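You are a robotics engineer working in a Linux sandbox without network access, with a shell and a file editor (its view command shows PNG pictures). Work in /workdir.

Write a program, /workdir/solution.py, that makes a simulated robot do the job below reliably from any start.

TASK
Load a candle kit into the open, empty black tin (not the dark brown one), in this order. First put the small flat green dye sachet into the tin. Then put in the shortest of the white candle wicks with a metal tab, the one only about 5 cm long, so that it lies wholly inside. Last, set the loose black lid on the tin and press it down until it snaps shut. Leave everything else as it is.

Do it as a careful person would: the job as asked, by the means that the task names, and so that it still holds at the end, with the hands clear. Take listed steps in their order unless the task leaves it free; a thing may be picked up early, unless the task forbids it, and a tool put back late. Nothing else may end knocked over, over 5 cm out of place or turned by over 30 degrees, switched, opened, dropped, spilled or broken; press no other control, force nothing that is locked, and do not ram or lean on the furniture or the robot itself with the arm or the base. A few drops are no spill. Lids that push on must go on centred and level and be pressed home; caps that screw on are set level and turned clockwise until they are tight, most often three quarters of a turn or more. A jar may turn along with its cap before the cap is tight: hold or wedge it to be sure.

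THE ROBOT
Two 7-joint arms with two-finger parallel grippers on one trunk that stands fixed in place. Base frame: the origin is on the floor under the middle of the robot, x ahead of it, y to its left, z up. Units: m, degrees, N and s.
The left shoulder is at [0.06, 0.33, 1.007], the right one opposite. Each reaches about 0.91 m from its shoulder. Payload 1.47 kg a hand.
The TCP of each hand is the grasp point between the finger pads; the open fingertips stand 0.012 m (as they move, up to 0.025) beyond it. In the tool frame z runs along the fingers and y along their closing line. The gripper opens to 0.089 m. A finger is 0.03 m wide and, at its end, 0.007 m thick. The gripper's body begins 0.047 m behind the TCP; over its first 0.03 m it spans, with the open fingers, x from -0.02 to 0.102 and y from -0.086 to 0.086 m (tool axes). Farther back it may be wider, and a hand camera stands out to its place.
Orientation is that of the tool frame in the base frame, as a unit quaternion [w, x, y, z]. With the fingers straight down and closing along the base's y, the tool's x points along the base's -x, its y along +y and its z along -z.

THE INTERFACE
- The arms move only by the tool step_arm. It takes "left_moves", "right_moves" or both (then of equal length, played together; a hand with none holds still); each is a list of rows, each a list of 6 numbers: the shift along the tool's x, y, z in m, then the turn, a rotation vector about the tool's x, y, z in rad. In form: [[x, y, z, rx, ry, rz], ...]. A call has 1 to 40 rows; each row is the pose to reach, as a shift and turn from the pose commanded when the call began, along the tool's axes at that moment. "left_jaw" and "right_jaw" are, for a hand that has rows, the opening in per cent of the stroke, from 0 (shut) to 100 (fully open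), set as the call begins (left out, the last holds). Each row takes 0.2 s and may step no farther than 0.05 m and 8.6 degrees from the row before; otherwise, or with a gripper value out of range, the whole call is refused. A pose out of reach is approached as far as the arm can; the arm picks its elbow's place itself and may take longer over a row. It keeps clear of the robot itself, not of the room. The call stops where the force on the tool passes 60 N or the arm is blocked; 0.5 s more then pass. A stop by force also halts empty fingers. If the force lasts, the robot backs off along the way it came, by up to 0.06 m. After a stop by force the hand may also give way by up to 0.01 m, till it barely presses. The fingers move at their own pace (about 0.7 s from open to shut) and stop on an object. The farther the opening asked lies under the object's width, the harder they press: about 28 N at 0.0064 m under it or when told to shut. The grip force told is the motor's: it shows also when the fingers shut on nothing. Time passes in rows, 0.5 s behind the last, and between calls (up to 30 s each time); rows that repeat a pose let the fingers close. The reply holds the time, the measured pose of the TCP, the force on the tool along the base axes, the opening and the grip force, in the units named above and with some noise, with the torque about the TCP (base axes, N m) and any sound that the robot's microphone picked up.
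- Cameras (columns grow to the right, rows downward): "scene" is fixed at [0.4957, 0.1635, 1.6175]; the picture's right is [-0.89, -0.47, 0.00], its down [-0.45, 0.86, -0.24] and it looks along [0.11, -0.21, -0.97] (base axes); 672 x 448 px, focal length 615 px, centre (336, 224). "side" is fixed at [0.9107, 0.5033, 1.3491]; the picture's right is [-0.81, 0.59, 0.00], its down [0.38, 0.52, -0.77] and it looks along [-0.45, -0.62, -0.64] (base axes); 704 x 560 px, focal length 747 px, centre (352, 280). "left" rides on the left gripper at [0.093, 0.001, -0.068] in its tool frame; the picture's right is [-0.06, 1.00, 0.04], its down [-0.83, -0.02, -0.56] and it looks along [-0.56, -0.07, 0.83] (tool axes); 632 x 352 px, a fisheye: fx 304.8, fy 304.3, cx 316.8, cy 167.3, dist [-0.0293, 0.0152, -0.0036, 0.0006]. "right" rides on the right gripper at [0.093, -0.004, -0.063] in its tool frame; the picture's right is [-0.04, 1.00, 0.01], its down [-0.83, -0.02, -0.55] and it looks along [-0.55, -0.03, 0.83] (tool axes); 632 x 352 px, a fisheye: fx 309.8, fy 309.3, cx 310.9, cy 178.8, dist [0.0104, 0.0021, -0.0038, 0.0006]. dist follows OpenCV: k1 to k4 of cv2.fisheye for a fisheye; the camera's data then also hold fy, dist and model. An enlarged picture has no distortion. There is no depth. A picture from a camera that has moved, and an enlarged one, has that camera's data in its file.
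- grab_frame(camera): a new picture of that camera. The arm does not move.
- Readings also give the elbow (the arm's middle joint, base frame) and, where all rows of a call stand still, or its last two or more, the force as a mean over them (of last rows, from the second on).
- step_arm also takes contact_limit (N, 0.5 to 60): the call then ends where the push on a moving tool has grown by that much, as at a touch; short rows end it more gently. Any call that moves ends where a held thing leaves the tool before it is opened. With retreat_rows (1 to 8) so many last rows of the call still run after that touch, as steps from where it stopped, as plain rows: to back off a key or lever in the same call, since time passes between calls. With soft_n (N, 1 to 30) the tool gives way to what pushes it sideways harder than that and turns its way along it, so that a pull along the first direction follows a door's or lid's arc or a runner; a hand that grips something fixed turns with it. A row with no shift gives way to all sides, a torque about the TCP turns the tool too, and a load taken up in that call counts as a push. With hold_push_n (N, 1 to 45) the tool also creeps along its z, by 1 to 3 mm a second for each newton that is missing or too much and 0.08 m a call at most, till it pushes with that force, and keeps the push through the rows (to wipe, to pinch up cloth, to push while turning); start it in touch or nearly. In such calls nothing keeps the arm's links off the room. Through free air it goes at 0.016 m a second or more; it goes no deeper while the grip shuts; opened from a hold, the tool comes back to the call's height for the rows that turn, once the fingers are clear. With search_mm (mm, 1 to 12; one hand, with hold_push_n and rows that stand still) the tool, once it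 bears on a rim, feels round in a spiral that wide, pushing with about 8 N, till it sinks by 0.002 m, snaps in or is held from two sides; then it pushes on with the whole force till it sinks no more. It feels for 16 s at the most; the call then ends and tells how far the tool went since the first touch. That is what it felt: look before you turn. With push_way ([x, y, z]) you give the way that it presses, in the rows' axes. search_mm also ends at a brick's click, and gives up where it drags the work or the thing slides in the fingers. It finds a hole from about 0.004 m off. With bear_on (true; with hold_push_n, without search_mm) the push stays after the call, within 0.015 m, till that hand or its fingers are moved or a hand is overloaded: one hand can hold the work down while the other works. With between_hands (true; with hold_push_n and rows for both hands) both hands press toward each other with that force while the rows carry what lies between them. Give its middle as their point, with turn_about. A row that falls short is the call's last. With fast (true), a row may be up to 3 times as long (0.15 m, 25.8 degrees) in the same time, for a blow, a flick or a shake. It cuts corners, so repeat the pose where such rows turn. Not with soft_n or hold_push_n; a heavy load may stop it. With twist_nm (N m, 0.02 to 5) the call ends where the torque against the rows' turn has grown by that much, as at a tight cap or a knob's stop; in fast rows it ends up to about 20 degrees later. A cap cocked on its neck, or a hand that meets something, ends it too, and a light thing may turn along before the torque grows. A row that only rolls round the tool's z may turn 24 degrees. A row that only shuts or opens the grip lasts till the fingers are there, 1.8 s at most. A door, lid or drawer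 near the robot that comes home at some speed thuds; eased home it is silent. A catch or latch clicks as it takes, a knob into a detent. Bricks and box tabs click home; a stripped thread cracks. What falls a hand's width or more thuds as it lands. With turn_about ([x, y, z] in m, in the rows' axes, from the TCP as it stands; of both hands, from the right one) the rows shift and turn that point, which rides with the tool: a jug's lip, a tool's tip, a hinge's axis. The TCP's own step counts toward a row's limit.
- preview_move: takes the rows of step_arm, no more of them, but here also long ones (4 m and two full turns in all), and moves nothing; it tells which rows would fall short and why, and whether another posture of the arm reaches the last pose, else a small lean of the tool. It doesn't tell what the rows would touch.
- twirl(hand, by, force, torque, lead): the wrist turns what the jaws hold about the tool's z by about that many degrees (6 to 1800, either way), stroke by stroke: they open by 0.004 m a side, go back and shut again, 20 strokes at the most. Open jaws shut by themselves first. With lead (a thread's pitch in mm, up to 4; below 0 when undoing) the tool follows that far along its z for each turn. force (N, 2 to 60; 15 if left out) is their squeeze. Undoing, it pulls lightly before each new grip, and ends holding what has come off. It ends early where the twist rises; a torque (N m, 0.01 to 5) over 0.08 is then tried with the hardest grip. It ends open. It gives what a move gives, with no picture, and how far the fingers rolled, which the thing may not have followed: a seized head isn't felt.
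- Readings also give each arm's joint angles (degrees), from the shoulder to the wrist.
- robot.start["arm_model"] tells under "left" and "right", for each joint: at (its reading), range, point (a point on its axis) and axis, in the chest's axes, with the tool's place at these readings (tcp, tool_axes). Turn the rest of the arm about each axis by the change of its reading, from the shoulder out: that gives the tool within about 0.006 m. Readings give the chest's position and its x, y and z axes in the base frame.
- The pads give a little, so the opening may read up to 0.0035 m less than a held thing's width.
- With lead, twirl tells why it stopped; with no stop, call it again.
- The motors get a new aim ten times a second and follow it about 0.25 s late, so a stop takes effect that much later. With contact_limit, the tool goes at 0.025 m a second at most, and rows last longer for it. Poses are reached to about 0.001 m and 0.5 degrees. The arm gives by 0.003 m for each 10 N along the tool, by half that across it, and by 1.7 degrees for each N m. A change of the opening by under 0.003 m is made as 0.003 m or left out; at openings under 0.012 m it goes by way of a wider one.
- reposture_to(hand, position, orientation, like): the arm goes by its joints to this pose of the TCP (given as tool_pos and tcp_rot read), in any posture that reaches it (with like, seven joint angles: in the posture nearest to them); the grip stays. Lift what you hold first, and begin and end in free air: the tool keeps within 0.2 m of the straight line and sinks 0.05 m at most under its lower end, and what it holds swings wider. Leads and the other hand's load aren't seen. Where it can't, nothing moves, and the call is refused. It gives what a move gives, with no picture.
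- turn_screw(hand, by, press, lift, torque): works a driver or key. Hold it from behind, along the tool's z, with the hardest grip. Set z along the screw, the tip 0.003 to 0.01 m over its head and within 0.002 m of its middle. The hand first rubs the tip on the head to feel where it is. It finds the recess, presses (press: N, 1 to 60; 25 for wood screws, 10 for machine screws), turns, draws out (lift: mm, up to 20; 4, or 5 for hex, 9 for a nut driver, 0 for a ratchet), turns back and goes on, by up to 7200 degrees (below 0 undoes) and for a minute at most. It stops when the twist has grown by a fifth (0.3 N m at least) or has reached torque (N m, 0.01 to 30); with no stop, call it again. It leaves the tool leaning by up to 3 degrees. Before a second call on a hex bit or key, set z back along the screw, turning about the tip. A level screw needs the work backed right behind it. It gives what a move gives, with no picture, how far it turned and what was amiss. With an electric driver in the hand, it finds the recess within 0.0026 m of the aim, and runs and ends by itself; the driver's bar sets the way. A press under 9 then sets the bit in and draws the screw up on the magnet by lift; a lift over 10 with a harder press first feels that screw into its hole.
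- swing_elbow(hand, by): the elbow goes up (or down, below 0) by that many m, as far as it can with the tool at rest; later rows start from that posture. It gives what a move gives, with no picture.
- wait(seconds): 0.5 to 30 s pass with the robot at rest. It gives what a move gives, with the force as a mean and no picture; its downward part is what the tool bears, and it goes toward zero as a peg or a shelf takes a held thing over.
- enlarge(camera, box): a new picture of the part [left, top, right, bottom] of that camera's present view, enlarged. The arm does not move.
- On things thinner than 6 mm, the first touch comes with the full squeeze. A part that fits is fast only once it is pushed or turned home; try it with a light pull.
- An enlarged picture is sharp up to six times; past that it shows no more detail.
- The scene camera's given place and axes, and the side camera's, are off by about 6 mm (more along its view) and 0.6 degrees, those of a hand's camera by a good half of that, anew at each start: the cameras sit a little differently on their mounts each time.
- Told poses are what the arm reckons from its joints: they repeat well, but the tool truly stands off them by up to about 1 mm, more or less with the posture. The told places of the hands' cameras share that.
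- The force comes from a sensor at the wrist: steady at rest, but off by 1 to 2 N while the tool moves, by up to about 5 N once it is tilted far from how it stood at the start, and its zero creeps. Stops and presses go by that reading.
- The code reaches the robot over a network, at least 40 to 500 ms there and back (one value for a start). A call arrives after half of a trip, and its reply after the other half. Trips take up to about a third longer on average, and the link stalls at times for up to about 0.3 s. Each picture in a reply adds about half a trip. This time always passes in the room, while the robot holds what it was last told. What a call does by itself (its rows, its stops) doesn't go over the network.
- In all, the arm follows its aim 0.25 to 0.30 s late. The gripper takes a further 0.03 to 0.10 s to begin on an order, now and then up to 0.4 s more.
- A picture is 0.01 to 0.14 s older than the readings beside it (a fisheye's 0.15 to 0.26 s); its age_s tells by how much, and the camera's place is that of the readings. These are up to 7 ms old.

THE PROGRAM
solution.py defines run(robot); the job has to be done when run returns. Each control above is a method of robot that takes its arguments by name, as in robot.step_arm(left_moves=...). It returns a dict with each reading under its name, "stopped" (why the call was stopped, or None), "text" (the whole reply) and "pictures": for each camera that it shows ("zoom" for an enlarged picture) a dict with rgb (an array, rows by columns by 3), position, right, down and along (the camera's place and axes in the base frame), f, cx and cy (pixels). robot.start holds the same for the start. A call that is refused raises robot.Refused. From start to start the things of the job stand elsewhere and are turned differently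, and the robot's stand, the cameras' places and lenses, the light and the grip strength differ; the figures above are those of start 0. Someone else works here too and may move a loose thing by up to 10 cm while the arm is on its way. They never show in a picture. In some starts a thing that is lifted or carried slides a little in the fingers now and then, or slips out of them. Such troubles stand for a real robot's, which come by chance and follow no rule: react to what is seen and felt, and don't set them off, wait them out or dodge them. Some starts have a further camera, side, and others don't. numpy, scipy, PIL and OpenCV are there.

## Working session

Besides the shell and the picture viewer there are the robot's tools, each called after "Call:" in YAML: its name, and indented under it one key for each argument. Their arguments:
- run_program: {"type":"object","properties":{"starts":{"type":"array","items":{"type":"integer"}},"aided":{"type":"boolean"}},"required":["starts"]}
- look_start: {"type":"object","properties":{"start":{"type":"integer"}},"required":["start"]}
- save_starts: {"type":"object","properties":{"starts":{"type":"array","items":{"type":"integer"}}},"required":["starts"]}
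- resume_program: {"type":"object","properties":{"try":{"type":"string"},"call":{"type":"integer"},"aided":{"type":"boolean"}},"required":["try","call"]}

Start 0 reads:
clock: 0.0
left_tool_pos: [0.4543, 0.2569, 0.9873]
left_tcp_rot: [0.0, 0.0, 1.0, 0.0]
left_force: [0.0, 0.0, 0.0]
left_torque: [0.0, 0.0, 0.0]
left_gripper_width: 0.0888
left_grip_force: 0.1
left_joint angles: [50.8, -17.5, -36.5, 127.8, -11.2, 66.8, -160.0]
left_elbow: [0.054, 0.387, 1.2993]
right_tool_pos: [0.4325, -0.1646, 0.9959]
right_tcp_rot: [0.0, 0.0, 1.0, 0.0]
right_force: [0.0, 0.0, 0.0]
right_torque: [0.0, 0.0, 0.0]
right_gripper_width: 0.0888
right_grip_force: 0.0
right_joint angles: [66.7, -16.8, -38.6, 125.4, -11.2, 68.3, -146.5]
right_elbow: [0.072, -0.3851, 1.299]
chest position: [-0.0001, 0.0, 1.0071]
chest axes: [[1.0, -0.0002, 0.0], [0.0002, 1.0, 0.0], [0.0, 0.0, 1.0]]
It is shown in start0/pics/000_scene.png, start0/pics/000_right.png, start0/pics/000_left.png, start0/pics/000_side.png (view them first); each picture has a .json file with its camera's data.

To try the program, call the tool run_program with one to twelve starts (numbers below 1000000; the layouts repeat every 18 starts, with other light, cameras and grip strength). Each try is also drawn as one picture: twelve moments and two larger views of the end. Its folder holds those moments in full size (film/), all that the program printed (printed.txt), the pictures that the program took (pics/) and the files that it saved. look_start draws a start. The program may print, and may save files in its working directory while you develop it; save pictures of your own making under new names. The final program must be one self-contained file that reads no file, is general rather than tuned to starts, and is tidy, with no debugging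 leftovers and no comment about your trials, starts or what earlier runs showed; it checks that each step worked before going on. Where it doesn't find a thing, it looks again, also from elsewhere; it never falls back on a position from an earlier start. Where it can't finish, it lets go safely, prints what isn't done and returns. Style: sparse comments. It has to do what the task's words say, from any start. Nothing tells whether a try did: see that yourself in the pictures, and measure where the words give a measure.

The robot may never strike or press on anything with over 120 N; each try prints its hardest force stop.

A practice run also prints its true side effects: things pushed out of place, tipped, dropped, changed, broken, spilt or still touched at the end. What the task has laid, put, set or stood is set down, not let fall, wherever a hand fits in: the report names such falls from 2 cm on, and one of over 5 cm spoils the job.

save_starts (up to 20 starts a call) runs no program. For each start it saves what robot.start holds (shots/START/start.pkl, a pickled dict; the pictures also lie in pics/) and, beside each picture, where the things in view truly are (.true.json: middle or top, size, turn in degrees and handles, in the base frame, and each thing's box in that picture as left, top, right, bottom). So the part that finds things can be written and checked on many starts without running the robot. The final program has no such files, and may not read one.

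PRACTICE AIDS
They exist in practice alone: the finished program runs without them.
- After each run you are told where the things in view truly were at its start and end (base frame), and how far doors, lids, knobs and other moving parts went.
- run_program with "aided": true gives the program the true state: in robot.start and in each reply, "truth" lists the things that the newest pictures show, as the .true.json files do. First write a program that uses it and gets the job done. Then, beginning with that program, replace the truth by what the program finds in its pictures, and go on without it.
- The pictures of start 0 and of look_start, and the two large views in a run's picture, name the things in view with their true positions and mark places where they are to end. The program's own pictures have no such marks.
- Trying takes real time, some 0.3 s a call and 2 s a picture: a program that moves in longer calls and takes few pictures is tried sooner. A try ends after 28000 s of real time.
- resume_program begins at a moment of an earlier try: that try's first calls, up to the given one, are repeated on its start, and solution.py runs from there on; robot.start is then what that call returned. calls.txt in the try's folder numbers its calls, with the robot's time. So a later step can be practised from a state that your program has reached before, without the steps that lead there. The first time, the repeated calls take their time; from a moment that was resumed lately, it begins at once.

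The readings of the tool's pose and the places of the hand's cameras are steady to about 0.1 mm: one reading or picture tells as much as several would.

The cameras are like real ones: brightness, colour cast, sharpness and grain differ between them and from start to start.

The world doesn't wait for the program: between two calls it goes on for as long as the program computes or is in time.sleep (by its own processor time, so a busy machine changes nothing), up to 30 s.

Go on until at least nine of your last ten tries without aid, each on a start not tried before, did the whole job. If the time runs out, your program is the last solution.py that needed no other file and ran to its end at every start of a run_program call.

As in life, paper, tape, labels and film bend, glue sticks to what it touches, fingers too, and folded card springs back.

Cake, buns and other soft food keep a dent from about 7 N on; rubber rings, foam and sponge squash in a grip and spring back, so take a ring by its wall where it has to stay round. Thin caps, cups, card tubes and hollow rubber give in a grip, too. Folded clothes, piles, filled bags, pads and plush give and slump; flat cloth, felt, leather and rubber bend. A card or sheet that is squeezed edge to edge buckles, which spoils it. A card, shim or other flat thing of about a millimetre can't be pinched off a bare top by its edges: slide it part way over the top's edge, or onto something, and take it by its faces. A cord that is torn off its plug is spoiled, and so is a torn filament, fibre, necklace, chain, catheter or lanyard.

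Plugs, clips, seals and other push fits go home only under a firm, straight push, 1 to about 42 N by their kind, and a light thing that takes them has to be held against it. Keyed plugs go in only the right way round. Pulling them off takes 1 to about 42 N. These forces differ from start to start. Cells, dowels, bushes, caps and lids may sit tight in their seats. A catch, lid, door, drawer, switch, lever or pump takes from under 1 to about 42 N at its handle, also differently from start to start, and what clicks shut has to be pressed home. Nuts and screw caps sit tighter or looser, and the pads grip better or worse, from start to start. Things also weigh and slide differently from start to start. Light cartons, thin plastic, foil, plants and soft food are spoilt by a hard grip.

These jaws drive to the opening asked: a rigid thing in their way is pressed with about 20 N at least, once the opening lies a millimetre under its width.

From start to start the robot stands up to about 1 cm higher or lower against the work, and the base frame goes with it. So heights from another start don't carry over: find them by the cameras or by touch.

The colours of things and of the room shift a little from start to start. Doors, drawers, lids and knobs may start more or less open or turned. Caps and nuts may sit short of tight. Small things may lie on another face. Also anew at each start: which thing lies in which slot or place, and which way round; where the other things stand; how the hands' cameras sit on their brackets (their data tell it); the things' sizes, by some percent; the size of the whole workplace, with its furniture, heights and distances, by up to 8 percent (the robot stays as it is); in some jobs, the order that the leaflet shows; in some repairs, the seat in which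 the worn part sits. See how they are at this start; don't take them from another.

```bash
cd /workdir; ls -laR . | head -60; cat start0/pics/*.json
```

```text
.:
total 16
drwxr-xr-x  4 agent agent 4096 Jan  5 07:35 .
drwxr-xr-x 22 root  root  4096 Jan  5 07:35 ..
drwxr-xr-x  2 agent agent 4096 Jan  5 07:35 pics
drwxr-xr-x  3 agent agent 4096 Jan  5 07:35 start0

./pics:
total 8
drwxr-xr-x 2 agent agent 4096 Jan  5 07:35 .
drwxr-xr-x 4 agent agent 4096 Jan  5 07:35 ..

./start0:
total 12
drwxr-xr-x 3 agent agent 4096 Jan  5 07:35 .
drwxr-xr-x 4 agent agent 4096 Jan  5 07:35 ..
drwxr-xr-x 2 agent agent 4096 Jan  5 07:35 pics

./start0/pics:
total 1848
drwxr-xr-x 2 agent agent   4096 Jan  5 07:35 .
drwxr-xr-x 3 agent agent   4096 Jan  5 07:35 ..
-rw-r--r-- 1 agent agent    273 Jan  1  1970 000_left.json
-rw-r--r-- 1 agent agent 325013 Jan  1  1970 000_left.png
-rw-r--r-- 1 agent agent    276 Jan  1  1970 000_right.json
-rw-r--r-- 1 agent agent 327445 Jan  1  1970 000_right.png
-rw-r--r-- 1 agent agent    198 Jan  1  1970 000_scene.json
-rw-r--r-- 1 agent agent 502831 Jan  1  1970 000_scene.png
-rw-r--r-- 1 agent agent    194 Jan  1  1970 000_side.json
-rw-r--r-- 1 agent agent 708063 Jan  1  1970 000_side.png
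{"position": [0.3619, 0.257, 1.0554], "right": [0.0561, 0.9976, -0.04], "down": [0.8272, -0.0241, 0.5613], "along": [0.559, -0.0646, -0.8267], "f": 304.8, "cx": 316.8, "cy": 167.3, "fy": 304.3, "dist": [-0.0293, 0.0152, -0.0036, 0.0006], "model": "fisheye", "age_s": 0.187}{"position": [0.3395, -0.1684, 1.0574], "right": [0.0352, 0.9994, -0.0096], "down": [0.8344, -0.024, 0.5507], "along": [0.5501, -0.0274, -0.8346], "f": 309.8, "cx": 310.9, "cy": 178.8, "fy": 309.3, "dist": [0.0104, 0.0021, -0.0038, 0.0006], "model": "fisheye", "age_s": 0.164}{"position": [0.4957, 0.1635, 1.6175], "right": [-0.8853, -0.465, 0.0], "down": [-0.4511, 0.8589, -0.2425], "along": [0.1128, -0.2147, -0.9702], "f": 615.4, "cx": 336.0, "cy": 224.0, "age_s": 0.109}{"position": [0.9107, 0.5033, 1.3491], "right": [-0.8097, 0.5869, 0.0], "down": [0.3768, 0.5198, -0.7667], "along": [-0.45, -0.6208, -0.642], "f": 747.1, "cx": 352.0, "cy": 280.0, "age_s": 0.08}
```

View /workdir/start0/pics/000_scene.png

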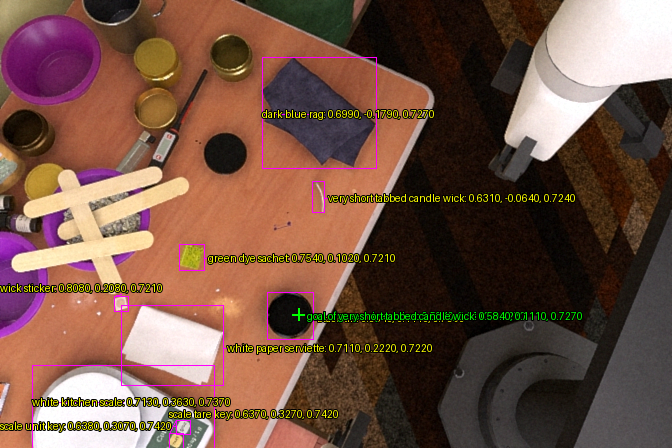

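View /workdir/start0/pics/000_side.png

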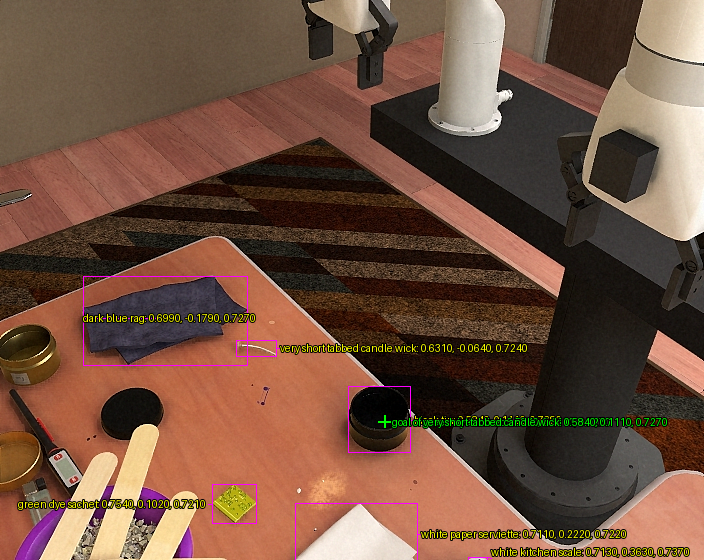

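View /workdir/start0/pics/000_left.png

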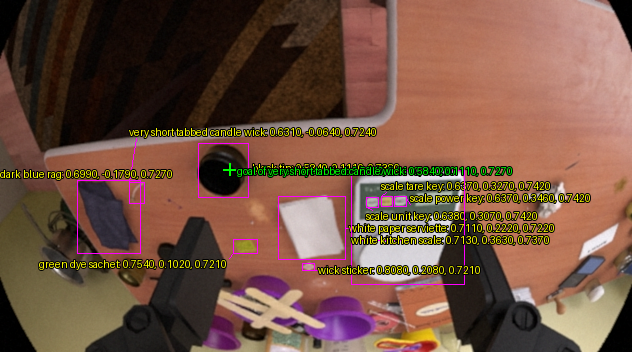

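View /workdir/start0/pics/000_right.png

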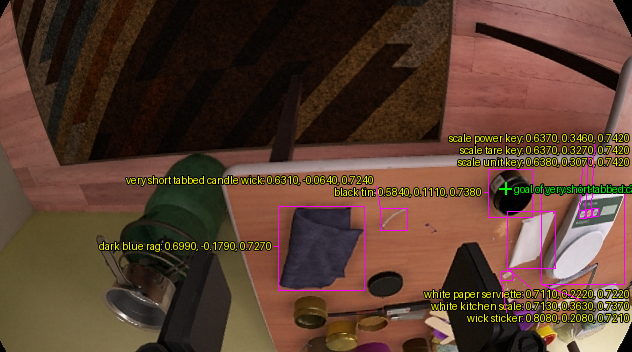

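Call:
save_starts:
  starts: [0,1,2,3,4,5,6,7,8,9,10,11,12,13,14,15,16,17]

```text
shots/0: start.pkl, pics/000_scene.true.json, pics/000_right.true.json, pics/000_left.true.json, pics/000_side.true.json
shots/1: start.pkl, pics/000_scene.true.json, pics/000_right.true.json, pics/000_left.true.json, pics/000_side.true.json
shots/2: start.pkl, pics/000_scene.true.json, pics/000_right.true.json, pics/000_left.true.json, pics/000_side.true.json
shots/3: start.pkl, pics/000_scene.true.json, pics/000_right.true.json, pics/000_left.true.json, pics/000_side.true.json
shots/4: start.pkl, pics/000_scene.true.json, pics/000_right.true.json, pics/000_left.true.json, pics/000_side.true.json
shots/5: start.pkl, pics/000_scene.true.json, pics/000_right.true.json, pics/000_left.true.json, pics/000_side.true.json
shots/6: start.pkl, pics/000_scene.true.json, pics/000_right.true.json, pics/000_left.true.json, pics/000_side.true.json
shots/7: start.pkl, pics/000_scene.true.json, pics/000_right.true.json, pics/000_left.true.json, pics/000_side.true.json
shots/8: start.pkl, pics/000_scene.true.json, pics/000_right.true.json, pics/000_left.true.json, pics/000_side.true.json
shots/9: start.pkl, pics/000_scene.true.json, pics/000_right.true.json, pics/000_left.true.json, pics/000_side.true.json
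shots/10: start.pkl, pics/000_scene.true.json, pics/000_right.true.json, pics/000_left.true.json, pics/000_side.true.json
shots/11: start.pkl, pics/000_scene.true.json, pics/000_right.true.json, pics/000_left.true.json, pics/000_side.true.json
shots/12: start.pkl, pics/000_scene.true.json, pics/000_right.true.json, pics/000_left.true.json, pics/000_side.true.json
shots/13: start.pkl, pics/000_scene.true.json, pics/000_right.true.json, pics/000_left.true.json, pics/000_side.true.json
shots/14: start.pkl, pics/000_scene.true.json, pics/000_right.true.json, pics/000_left.true.json, pics/000_side.true.json
shots/15: start.pkl, pics/000_scene.true.json, pics/000_right.true.json, pics/000_left.true.json, pics/000_side.true.json
shots/16: start.pkl, pics/000_scene.true.json, pics/000_right.true.json, pics/000_left.true.json, pics/000_side.true.json
shots/17: start.pkl, pics/000_scene.true.json, pics/000_right.true.json, pics/000_left.true.json, pics/000_side.true.json
```

```bash
cd /workdir; ls shots/0 shots/0/pics; cat shots/0/pics/000_scene.true.json; echo; python3 -c "
import pickle
s=pickle.load(open('shots/0/start.pkl','rb'))
for k,v in s.items():
    if k=='pictures':
        for c,p in v.items(): print(c,{a:(b if a!='rgb' else b.shape) for a,b in p.items()})
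    else: print(k,':',v)
"; nproc; free -g; python3 -c "import cv2,scipy,sys;print(cv2.__version__,scipy.__version__,sys.version)"; pip list 2>/dev/null
```

```text
shots/0:
pics
start.pkl

shots/0/pics:
000_left.json
000_left.png
000_left.true.json
000_right.json
000_right.png
000_right.true.json
000_scene.json
000_scene.png
000_scene.true.json
000_side.json
000_side.png
000_side.true.json
{"time_s": 0.0, "things": [{"name": "green dye sachet", "centre": [0.754, 0.102, 0.721], "size": [0.033, 0.029, 0.002], "yaw": -76.0, "tilt": 0, "foot_top_z": [0.72, 0.723], "box": [179, 244, 204, 270]}, {"name": "black tin", "centre": [0.584, 0.111, 0.738], "size": [0.063, 0.063, 0.035], "yaw": -15.0, "tilt": 0, "foot_top_z": [0.72, 0.755], "box": [267, 292, 313, 339]}, {"name": "very short tabbed candle wick", "centre": [0.631, -0.064, 0.724], "size": [0.048, 0.012, 0.011], "yaw": 131.0, "tilt": 8, "foot_top_z": [0.715, 0.732], "box": [312, 181, 324, 212]}, {"name": "scale unit key", "centre": [0.638, 0.307, 0.742], "handles": [[0.638, 0.307, 0.743]], "moves": "slides", "axis": [0.11, 0.0, -0.99], "now": -0.0, "shut_open": [0.0, 0.001], "box": [176, 420, 190, 434]}, {"name": "scale tare key", "centre": [0.637, 0.327, 0.742], "handles": [[0.637, 0.327, 0.743]], "moves": "slides", "axis": [0.11, 0.0, -0.99], "now": -0.0, "shut_open": [0.0, 0.001], "box": [169, 433, 183, 448]}, {"name": "scale power key", "centre": [0.637, 0.346, 0.742], "handles": [[0.637, 0.346, 0.743]], "moves": "slides", "axis": [0.11, 0.0, -0.99], "now": -0.0, "shut_open": [0.0, 0.001]}, {"name": "white paper serviette", "centre": [0.711, 0.222, 0.722], "corners": [[0.777, 0.195, 0.727], [0.769, 0.266, 0.722], [0.642, 0.245, 0.721], [0.657, 0.175, 0.722]], "top_z": 0.728, "own_corners": [[0.642, 0.245, 0.721], [0.649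, 0.253, 0.721], [0.769, 0.266, 0.722], [0.76, 0.271, 0.721]], "lies_open": 0.53, "box": [121, 305, 223, 385]}, {"name": "white kitchen scale", "centre": [0.713, 0.363, 0.737], "size": [0.157, 0.226, 0.034], "yaw": -89.0, "tilt": 0, "foot_top_z": [0.72, 0.754], "box": [32, 365, 214, 448]}, {"name": "dark blue rag", "centre": [0.699, -0.179, 0.727], "corners": [[0.792, -0.174, 0.723], [0.607, -0.13, 0.723], [0.61, -0.206, 0.729], [0.773, -0.243, 0.728]], "top_z": 0.74, "own_corners": [[0.607, -0.13, 0.723], [0.651, -0.11, 0.724], [0.792, -0.174, 0.723], [0.764, -0.132, 0.723]], "lies_open": 0.55, "box": [262, 57, 376, 168]}, {"name": "wick sticker", "centre": [0.808, 0.208, 0.721], "size": [0.016, 0.018, 0.001], "yaw": -136.0, "tilt": 0, "foot_top_z": [0.72, 0.722], "box": [114, 296, 128, 311]}]}
stopped : None
text : clock: 0.0
left_tool_pos: [0.4543, 0.2569, 0.9873]
left_tcp_rot: [0.0, 0.0, 1.0, 0.0]
left_force: [0.0, 0.0, 0.0]
left_torque: [0.0, 0.0, 0.0]
left_gripper_width: 0.0888
left_grip_force: 0.1
left_joint angles: [50.8, -17.5, -36.5, 127.8, -11.2, 66.8, -160.0]
left_elbow: [0.054, 0.387, 1.2993]
right_tool_pos: [0.4325, -0.1646, 0.9959]
right_tcp_rot: [0.0, 0.0, 1.0, 0.0]
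right_force: [0.0, 0.0, 0.0]
right_torque: [0.0, 0.0, 0.0]
right_gripper_width: 0.0888
right_grip_force: 0.0
right_joint angles: [66.7, -16.8, -38.6, 125.4, -11.2, 68.3, -146.5]
right_elbow: [0.072, -0.3851, 1.299]
chest position: [-0.0001, 0.0, 1.0071]
chest axes: [[1.0, -0.0002, 0.0], [0.0002, 1.0, 0.0], [0.0, 0.0, 1.0]]
clock : 0.0
left_tool_pos : [0.4543, 0.2569, 0.9873]
left_tcp_rot : [0.0, 0.0, 1.0, 0.0]
left_force : [0.0, 0.0, 0.0]
left_torque : [0.0, 0.0, 0.0]
left_gripper_width : 0.0888
left_grip_force : 0.1
left_joint angles : [50.8, -17.5, -36.5, 127.8, -11.2, 66.8, -160.0]
left_elbow : [0.054, 0.387, 1.2993]
right_tool_pos : [0.4325, -0.1646, 0.9959]
right_tcp_rot : [0.0, 0.0, 1.0, 0.0]
right_force : [0.0, 0.0, 0.0]
right_torque : [0.0, 0.0, 0.0]
right_gripper_width : 0.0888
right_grip_force : 0.0
right_joint angles : [66.7, -16.8, -38.6, 125.4, -11.2, 68.3, -146.5]
right_elbow : [0.072, -0.3851, 1.299]
chest position : [-0.0001, 0.0, 1.0071]
chest axes : [[1.0, -0.0002, 0.0], [0.0002, 1.0, 0.0], [0.0, 0.0, 1.0]]
scene {'position': array([0.4957, 0.1635, 1.6175]), 'right': array([-0.8853, -0.465 ,  0.    ]), 'down': array([-0.4511,  0.8589, -0.2425]), 'along': array([ 0.1128, -0.2147, -0.9702]), 'f': 615.4, 'cx': 336.0, 'cy': 224.0, 'age_s': 0.109, 'rgb': (448, 672, 3)}
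right {'position': array([ 0.3395, -0.1684,  1.0574]), 'right': array([ 0.0352,  0.9994, -0.0096]), 'down': array([ 0.8344, -0.024 ,  0.5507]), 'along': array([ 0.5501, -0.0274, -0.8346]), 'f': 309.8, 'cx': 310.9, 'cy': 178.8, 'fy': 309.3, 'dist': array([ 0.0104,  0.0021, -0.0038,  0.0006]), 'model': 'fisheye', 'age_s': 0.164, 'rgb': (352, 632, 3)}
left {'position': array([0.3619, 0.257 , 1.0554]), 'right': array([ 0.0561,  0.9976, -0.04  ]), 'down': array([ 0.8272, -0.0241,  0.5613]), 'along': array([ 0.559 , -0.0646, -0.8267]), 'f': 304.8, 'cx': 316.8, 'cy': 167.3, 'fy': 304.3, 'dist': array([-0.0293,  0.0152, -0.0036,  0.0006]), 'model': 'fisheye', 'age_s': 0.187, 'rgb': (352, 632, 3)}
side {'position': array([0.9107, 0.5033, 1.3491]), 'right': array([-0.8097,  0.5869,  0.    ]), 'down': array([ 0.3768,  0.5198, -0.7667]), 'along': array([-0.45  , -0.6208, -0.642 ]), 'f': 747.1, 'cx': 352.0, 'cy': 280.0, 'age_s': 0.08, 'rgb': (560, 704, 3)}
arm_model : {'left': {'at': [50.81, -17.5, -36.54, 127.81, -11.24, 66.82, -159.98], 'range': [[-175.0, 175.0], [-116.0, 118.0], [-175.0, 175.0], [-3.0, 181.0], [-175.0, 175.0], [-95.0, 178.0], [-175.0, 175.0]], 'point': [[0.06, 0.33, 0.0], [0.06, 0.33, 0.0], [0.0043, 0.3983, 0.2794], [0.054, 0.3869, 0.2921], [0.383, 0.283, 0.2271], [0.383, 0.283, 0.2271], [0.4544, 0.257, 0.1301]], 'axis': [[0.0, 0.0, -1.0], [0.7751, 0.6319, 0.0], [0.19, -0.2331, -0.9537], [0.2639, 0.9478, -0.1791], [-0.8636, 0.3148, 0.3938], [0.3425, 0.9395, 0.0], [0.0003, -0.0001, 1.0]], 'slides': [False, False, False, False, False, False, False], 'tcp': [0.4544, 0.257, -0.0197], 'tool_axes': [[-1.0, 0.0002, 0.0003], [0.0002, 1.0, 0.0001], [-0.0003, 0.0001, -1.0]]}, 'right': {'at': [66.7, -16.81, -38.65, 125.43, -11.21, 68.27, -146.51], 'range': [[-175.0, 175.0],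 [-116.0, 118.0], [-175.0, 175.0], [-3.0, 181.0], [-175.0, 175.0], [-95.0, 178.0], [-175.0, 175.0]], 'point': [[0.06, -0.33, 0.0], [0.06, -0.33, 0.0], [0.0265, -0.4078, 0.2805], [0.0721, -0.3847, 0.2923], [0.3693, -0.2063, 0.2359], [0.3693, -0.2063, 0.2359], [0.4326, -0.1644, 0.1388]], 'axis': [[0.0, 0.0, 1.0], [-0.9185, 0.3955, 0.0], [-0.1143, -0.2656, 0.9573], [-0.4809, 0.858, 0.1806], [0.7746, 0.5122, -0.371], [-0.5516, 0.8341, 0.0], [-0.0008, -0.0005, -1.0]], 'slides': [False, False, False, False, False, False, False], 'tcp': [0.4325, -0.1645, -0.011], 'tool_axes': [[-1.0, 0.0003, 0.0008], [0.0003, 1.0, -0.0005], [-0.0008, -0.0005, -1.0]]}}
2
               total        used        free      shared  buff/cache   available
Mem:               3           0           3           0           0           3
Swap:              0           0           0
4.12.0 1.16.1 3.13.15 (main, Aug  5 2026, 12:25:43) [GCC 15.3.0]
```

```bash
cd /workdir; cat > /tmp/summ.py <<'E'
import pickle,json,glob,numpy as np,cv2,sys
for i in range(18):
    s=pickle.load(open(f'shots/{i}/start.pkl','rb'))
    T={}
    for f in glob.glob(f'shots/{i}/pics/*.true.json'):
        for t in json.load(open(f))['things']: T[t['name']]=t
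    print('==',i,list(s['pictures']),s['left_tool_pos'],s['right_tool_pos'],s['pictures']['scene']['position'],s['pictures']['scene']['f'])
    for n,t in T.items():
        if 'key' in n: continue
        print('   ',n,t['centre'],t.get('size'),t.get('yaw'),t.get('tilt'),t.get('foot_top_z'))
ims=[cv2.imread(f'shots/{i}/pics/000_scene.png') for i in range(18)]
for i,m in enumerate(ims): cv2.putText(m,str(i),(600,40),0,1.2,(0,255,255),2)
for k in range(3):
    a=ims[k*6:k*6+6]
    cv2.imwrite(f'/tmp/m{k}.png',np.vstack([np.hstack(a[0:2]),np.hstack(a[2:4]),np.hstack(a[4:6])]))
E
python3 /tmp/summ.py
```

```text
== 0 ['scene', 'right', 'left', 'side'] [0.4543, 0.2569, 0.9873] [0.4325, -0.1646, 0.9959] [0.4957 0.1635 1.6175] 615.4
    green dye sachet [0.754, 0.102, 0.721] [0.033, 0.029, 0.002] -76.0 0 [0.72, 0.723]
    black tin [0.584, 0.111, 0.738] [0.063, 0.063, 0.035] -15.0 0 [0.72, 0.755]
    very short tabbed candle wick [0.631, -0.064, 0.724] [0.048, 0.012, 0.011] 131.0 8 [0.715, 0.732]
    white paper serviette [0.711, 0.222, 0.722] None None None None
    white kitchen scale [0.713, 0.363, 0.737] [0.157, 0.226, 0.034] -89.0 0 [0.72, 0.754]
    dark blue rag [0.699, -0.179, 0.727] None None None None
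    wick sticker [0.808, 0.208, 0.721] [0.016, 0.018, 0.001] -136.0 0 [0.72, 0.722]
== 1 ['scene', 'right', 'left', 'side'] [0.5225, 0.2049, 0.9608] [0.427, -0.1793, 1.0125] [ 0.4618 -0.0257  1.5988] 587.8
    green dye sachet [0.685, -0.086, 0.706] [0.033, 0.029, 0.002] 53.0 0 [0.705, 0.707]
    black tin [0.618, 0.0, 0.722] [0.062, 0.062, 0.035] 108.0 0 [0.705, 0.739]
    very short tabbed candle wick [0.644, 0.109, 0.708] [0.047, 0.012, 0.011] -51.0 8 [0.7, 0.717]
    white paper serviette [0.717, 0.2, 0.707] None None None None
    white kitchen scale [0.701, 0.348, 0.722] [0.156, 0.224, 0.034] -78.0 0 [0.705, 0.738]
    wick sticker [0.805, 0.189, 0.705] [0.016, 0.017, 0.001] -90.0 0 [0.705, 0.706]
    wooden craft stick [0.886, 0.122, 0.762] [0.192, 0.025, 0.002] 147.0 0 [0.761, 0.763]
    dark blue rag [0.714, -0.198, 0.712] None None None None
    purple wax bowl [0.889, 0.104, 0.733] [0.145, 0.143, 0.057] -17.0 0 [0.705, 0.761]
== 2 ['scene', 'right', 'left', 'side'] [0.4361, 0.1557, 1.0684] [0.3468, -0.1821, 1.1036] [ 0.7508 -0.0546  1.7062] 430.0
    green dye sachet [0.684, -0.02, 0.768] [0.035, 0.031, 0.002] 29.0 0 [0.767, 0.769]
    black tin [0.665, -0.13, 0.785] [0.067, 0.067, 0.037] 48.0 0 [0.767, 0.804]
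    very short tabbed candle wick [0.622, 0.077, 0.77] [0.051, 0.013, 0.012] 2.0 6 [0.762, 0.779]
== 3 ['scene', 'right', 'left', 'side'] [0.4917, 0.1357, 0.9575] [0.4578, -0.2748, 0.9844] [0.7547 0.0257 1.5298] 546.3
    green dye sachet [0.645, -0.024, 0.692] [0.032, 0.028, 0.002] -54.0 0 [0.691, 0.693]
    black tin [0.565, -0.063, 0.708] [0.061, 0.061, 0.034] 107.0 0 [0.691, 0.725]
    very short tabbed candle wick [0.559, 0.025, 0.694] [0.046, 0.012, 0.011] 28.0 8 [0.686, 0.702]
    white paper serviette [0.674, 0.207, 0.693] None None None None
    dark blue rag [0.663, -0.182, 0.697] None None None None
    white kitchen scale [0.669, 0.35, 0.707] [0.152, 0.219, 0.033] -91.0 0 [0.691, 0.724]
    wick sticker [0.769, 0.192, 0.691] [0.015, 0.016, 0.001] -136.0 0 [0.691, 0.692]
    wooden craft stick [0.861, 0.08, 0.748] [0.188, 0.024, 0.002] -134.0 1 [0.745, 0.752]
    black tin lid [0.746, -0.065, 0.696] [0.064, 0.063, 0.011] -123.0 0 [0.691, 0.702]
    purple wax bowl [0.84, 0.109, 0.719] [0.142, 0.14, 0.055] -18.0 0 [0.691, 0.746]
== 4 ['scene', 'right', 'left', 'side'] [0.4299, 0.1707, 1.0234] [0.5199, -0.1881, 0.9405] [ 0.8362 -0.096   1.5438] 485.0
    green dye sachet [0.649, -0.047, 0.694] [0.032, 0.028, 0.002] 17.0 0 [0.693, 0.695]
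    black tin [0.611, 0.065, 0.709] [0.06, 0.06, 0.033] -68.0 0 [0.693, 0.726]
    very short tabbed candle wick [0.632, -0.095, 0.696] [0.046, 0.011, 0.011] -3.0 8 [0.688, 0.704]
    dark blue rag [0.715, -0.218, 0.699] None None None None
    black tin lid [0.799, -0.105, 0.698] [0.063, 0.062, 0.011] -143.0 0 [0.693, 0.704]
    waxy gold tin [0.868, -0.234, 0.712] [0.06, 0.06, 0.038] -64.0 0 [0.693, 0.731]
    probe sheath [0.89, -0.159, 0.699] [0.008, 0.01, 0.095] 94.0 90 [0.695, 0.703]
    white kitchen scale [0.712, 0.303, 0.709] [0.151, 0.217, 0.033] -88.0 0 [0.693, 0.725]
    white paper serviette [0.736, 0.166, 0.695] None None None None
== 5 ['scene', 'right', 'left', 'side'] [0.4425, 0.1346, 1.0182] [0.4308, -0.1704, 1.0139] [ 0.5403 -0.1033  1.5841] 615.4
    green dye sachet [0.622, 0.064, 0.678] [0.031, 0.028, 0.002] -63.0 0 [0.677, 0.679]
    black tin [0.583, -0.041, 0.693] [0.06, 0.06, 0.033] 41.0 0 [0.677, 0.71]
    very short tabbed candle wick [0.646, 0.109, 0.68] [0.045, 0.011, 0.011] 81.0 8 [0.672, 0.688]
    dark blue rag [0.68, -0.267, 0.683] None None None None
    white paper serviette [0.732, 0.111, 0.679] None None None None
== 6 ['scene', 'right', 'left', 'side'] [0.5592, 0.2289, 0.9883] [0.431, -0.1694, 1.0126] [ 0.5353 -0.1722  1.5724] 615.4
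    green dye sachet [0.532, 0.024, 0.68] [0.031, 0.028, 0.002] 109.0 0 [0.679, 0.681]
    black tin [0.564, -0.059, 0.696] [0.06, 0.06, 0.033] 28.0 0 [0.679, 0.713]
    very short tabbed candle wick [0.629, 0.009, 0.683] [0.045, 0.011, 0.011] 0.0 8 [0.674, 0.691]
    white kitchen scale [0.704, 0.313, 0.696] [0.149, 0.215, 0.032] -107.0 0 [0.679, 0.712]
    white paper serviette [0.69, 0.137, 0.681] None None None None
    dark blue rag [0.63, -0.239, 0.686] None None None None
    wick sticker [0.768, 0.1, 0.68] [0.014, 0.015, 0.001] -89.0 0 [0.679, 0.681]
    wooden craft stick [0.811, -0.004, 0.733] [0.184, 0.024, 0.002] -138.0 5 [0.725, 0.741]
    black tin lid [0.729, -0.128, 0.685] [0.063, 0.062, 0.011] -109.0 0 [0.679, 0.69]
    purple wax bowl [0.839, 0.021, 0.707] [0.139, 0.137, 0.054] -26.0 0 [0.679, 0.734]
    crumpled tissue [0.702, 0.532, 0.691] None None None None
== 7 ['scene', 'right', 'left', 'side'] [0.3835, 0.2592, 1.0699] [0.3839, -0.0785, 1.0578] [ 0.8194 -0.0165  1.5923] 477.8
    green dye sachet [0.711, 0.171, 0.723] [0.033, 0.029, 0.002] -12.0 0 [0.722, 0.724]
    black tin [0.615, 0.136, 0.739] [0.063, 0.063, 0.035] 81.0 0 [0.722, 0.757]
    very short tabbed candle wick [0.595, 0.057, 0.725] [0.048, 0.012, 0.011] 110.0 8 [0.716, 0.734]
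== 8 ['scene', 'right', 'left', 'side'] [0.4234, 0.1867, 1.0377] [0.4463, -0.1196, 1.0472] [ 0.565  -0.0061  1.6726] 615.4
    green dye sachet [0.672, 0.149, 0.767] [0.035, 0.031, 0.002] -96.0 0 [0.766, 0.768]
    black tin [0.617, -0.015, 0.784] [0.068, 0.068, 0.037] -75.0 0 [0.766, 0.803]
    very short tabbed candle wick [0.579, 0.259, 0.769] [0.051, 0.013, 0.012] 115.0 6 [0.761, 0.778]
    dark blue rag [0.726, -0.131, 0.773] None None None None
    white paper serviette [0.705, 0.298, 0.768] None None None None
== 9 ['scene', 'right', 'left', 'side'] [0.3782, 0.101, 1.1193] [0.3715, -0.2761, 1.1229] [ 0.7365 -0.0747  1.7079] 503.8
    green dye sachet [0.647, 0.055, 0.793] [0.036, 0.032, 0.002] -79.0 0 [0.792, 0.794]
    black tin [0.63, -0.085, 0.811] [0.069, 0.069, 0.038] 33.0 0 [0.792, 0.83]
    very short tabbed candle wick [0.666, -0.182, 0.795] [0.053, 0.013, 0.012] 2.0 8 [0.786, 0.805]
    dark blue rag [0.647, -0.303, 0.799] None None None None
== 10 ['scene', 'right', 'left', 'side'] [0.4387, 0.1466, 1.0099] [0.3914, -0.2468, 1.0521] [ 0.7592 -0.0505  1.6021] 579.1
    green dye sachet [0.58, -0.04, 0.714] [0.033, 0.029, 0.002] -138.0 0 [0.713, 0.715]
    black tin [0.628, -0.125, 0.73] [0.062, 0.062, 0.034] -145.0 0 [0.713, 0.748]
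    very short tabbed candle wick [0.597, 0.098, 0.716] [0.047, 0.012, 0.011] -73.0 8 [0.708, 0.725]
    white paper serviette [0.717, 0.139, 0.715] None None None None
    white kitchen scale [0.707, 0.315, 0.73] [0.155, 0.223, 0.034] -57.0 0 [0.713, 0.747]
    dark blue rag [0.679, -0.255, 0.72] None None None None
== 11 ['scene', 'right', 'left', 'side'] [0.3377, 0.1987, 1.1137] [0.3806, -0.0892, 1.0991] [0.7897 0.0952 1.6792] 508.4
    green dye sachet [0.748, 0.15, 0.773] [0.036, 0.031, 0.002] -125.0 0 [0.772, 0.774]
    black tin [0.653, -0.04, 0.791] [0.068, 0.068, 0.038] -110.0 0 [0.772, 0.81]
    very short tabbed candle wick [0.624, 0.236, 0.775] [0.052, 0.013, 0.012] -85.0 8 [0.766, 0.785]
== 12 ['scene', 'right', 'left', 'side'] [0.4414, 0.139, 1.0131] [0.4181, -0.1984, 1.0253] [ 0.6222 -0.2663  1.6242] 615.4
    green dye sachet [0.589, -0.055, 0.762] [0.035, 0.031, 0.002] -121.0 0 [0.761, 0.763]
    black tin [0.752, 0.004, 0.779] [0.067, 0.067, 0.037] -113.0 0 [0.761, 0.798]
    very short tabbed candle wick [0.601, -0.133, 0.764] [0.051, 0.013, 0.012] -62.0 6 [0.756, 0.773]
    white paper serviette [0.739, 0.193, 0.763] None None None None
    dark blue rag [0.728, -0.231, 0.768] None None None None
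    white kitchen scale [0.696, 0.359, 0.779] [0.166, 0.239, 0.036] -91.0 0 [0.761, 0.797]
== 13 ['scene', 'right', 'left', 'side'] [0.4627, -0.0076, 1.0779] [0.45, -0.4705, 1.144] [ 0.5817 -0.4686  1.7969] 484.5
    green dye sachet [0.694, -0.347, 0.789] [0.036, 0.032, 0.002] -18.0 0 [0.788, 0.79]
    black tin [0.622, -0.574, 0.807] [0.068, 0.068, 0.038] 151.0 0 [0.788, 0.826]
    very short tabbed candle wick [0.461, -0.406, 0.791] [0.052, 0.013, 0.012] -97.0 8 [0.782, 0.801]
    crumpled tissue [0.574, 0.084, 0.801] None None None None
    white kitchen scale [0.603, -0.171, 0.806] [0.171, 0.246, 0.037] -125.0 0 [0.788, 0.824]
    white paper serviette [0.599, -0.367, 0.79] None None None None
    wooden craft stick [0.778, -0.465, 0.851] [0.211, 0.027, 0.002] 143.0 0 [0.85, 0.852]
    wick sticker [0.692, -0.385, 0.788] [0.016, 0.017, 0.001] -122.0 0 [0.788, 0.789]
== 14 ['scene', 'right', 'left', 'side'] [0.3464, 0.1826, 1.1157] [0.4188, -0.1957, 1.0757] [0.5746 0.0372 1.718 ] 580.5
    green dye sachet [0.579, 0.173, 0.796] [0.037, 0.032, 0.002] 142.0 0 [0.795, 0.797]
    black tin [0.56, -0.106, 0.814] [0.07, 0.07, 0.039] -73.0 0 [0.795, 0.833]
    very short tabbed candle wick [0.573, 0.087, 0.799] [0.053, 0.013, 0.013] -75.0 8 [0.789, 0.808]
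    dark blue rag [0.665, -0.227, 0.802] None None None None
== 15 ['scene', 'right', 'left', 'side'] [0.4021, 0.5396, 1.0825] [0.4592, -0.2826, 1.038] [ 0.7175 -0.0931  1.8227] 397.6
    green dye sachet [0.672, 0.014, 0.772] [0.036, 0.032, 0.002] -169.0 0 [0.771, 0.773]
    black tin [0.635, -0.168, 0.79] [0.069, 0.069, 0.038] 13.0 0 [0.771, 0.809]
    very short tabbed candle wick [0.544, -0.155, 0.775] [0.052, 0.013, 0.012] -14.0 8 [0.765, 0.784]
    dark blue rag [0.636, -0.305, 0.778] None None None None
    black tin lid [0.748, -0.181, 0.777] [0.072, 0.071, 0.013] -100.0 0 [0.771, 0.783]
    waxy gold tin [0.808, -0.339, 0.792] [0.069, 0.069, 0.043] -78.0 0 [0.771, 0.814]
    crumpled tissue [0.72, 0.577, 0.784] None None None None
== 16 ['scene', 'right', 'left', 'side'] [0.3854, 0.2561, 1.0936] [0.3689, -0.1318, 1.103] [0.726  0.0796 1.6849] 475.1
    green dye sachet [0.611, 0.194, 0.796] [0.036, 0.032, 0.002] 82.0 0 [0.795, 0.798]
    black tin [0.507, 0.011, 0.814] [0.069, 0.069, 0.038] 101.0 0 [0.795, 0.834]
    very short tabbed candle wick [0.674, 0.134, 0.799] [0.053, 0.013, 0.012] 64.0 8 [0.789, 0.809]
    white paper serviette [0.659, 0.279, 0.797] None None None None
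    white kitchen scale [0.612, 0.456, 0.814] [0.173, 0.249, 0.037] -98.0 0 [0.795, 0.833]
    dark blue rag [0.675, -0.162, 0.803] None None None None
== 17 ['scene', 'right', 'left', 'side'] [0.435, 0.1582, 1.0427] [0.4851, -0.2234, 0.9398] [0.8206 0.0374 1.5688] 615.4
    green dye sachet [0.629, -0.162, 0.694] [0.032, 0.028, 0.002] 25.0 0 [0.693, 0.695]
    black tin [0.696, -0.072, 0.71] [0.061, 0.061, 0.034] 160.0 0 [0.693, 0.727]
    very short tabbed candle wick [0.624, 0.052, 0.696] [0.047, 0.012, 0.011] -119.0 8 [0.688, 0.704]
    dark blue rag [0.67, -0.287, 0.699] None None None None
    black tin lid [0.77, -0.175, 0.698] [0.064, 0.063, 0.011] -129.0 0 [0.693, 0.704]
    waxy gold tin [0.816, -0.31, 0.712] [0.061, 0.061, 0.039] -121.0 0 [0.693, 0.731]
    probe sheath [0.85, -0.239, 0.699] [0.008, 0.01, 0.096] 89.0 90 [0.695, 0.703]
    probe thermometer [0.851, -0.182, 0.699] [0.013, 0.021, 0.201] 85.0 90 [0.693, 0.706]
    wooden craft stick [0.845, -0.038, 0.748] [0.189, 0.024, 0.002] -136.0 5 [0.739, 0.756]
```

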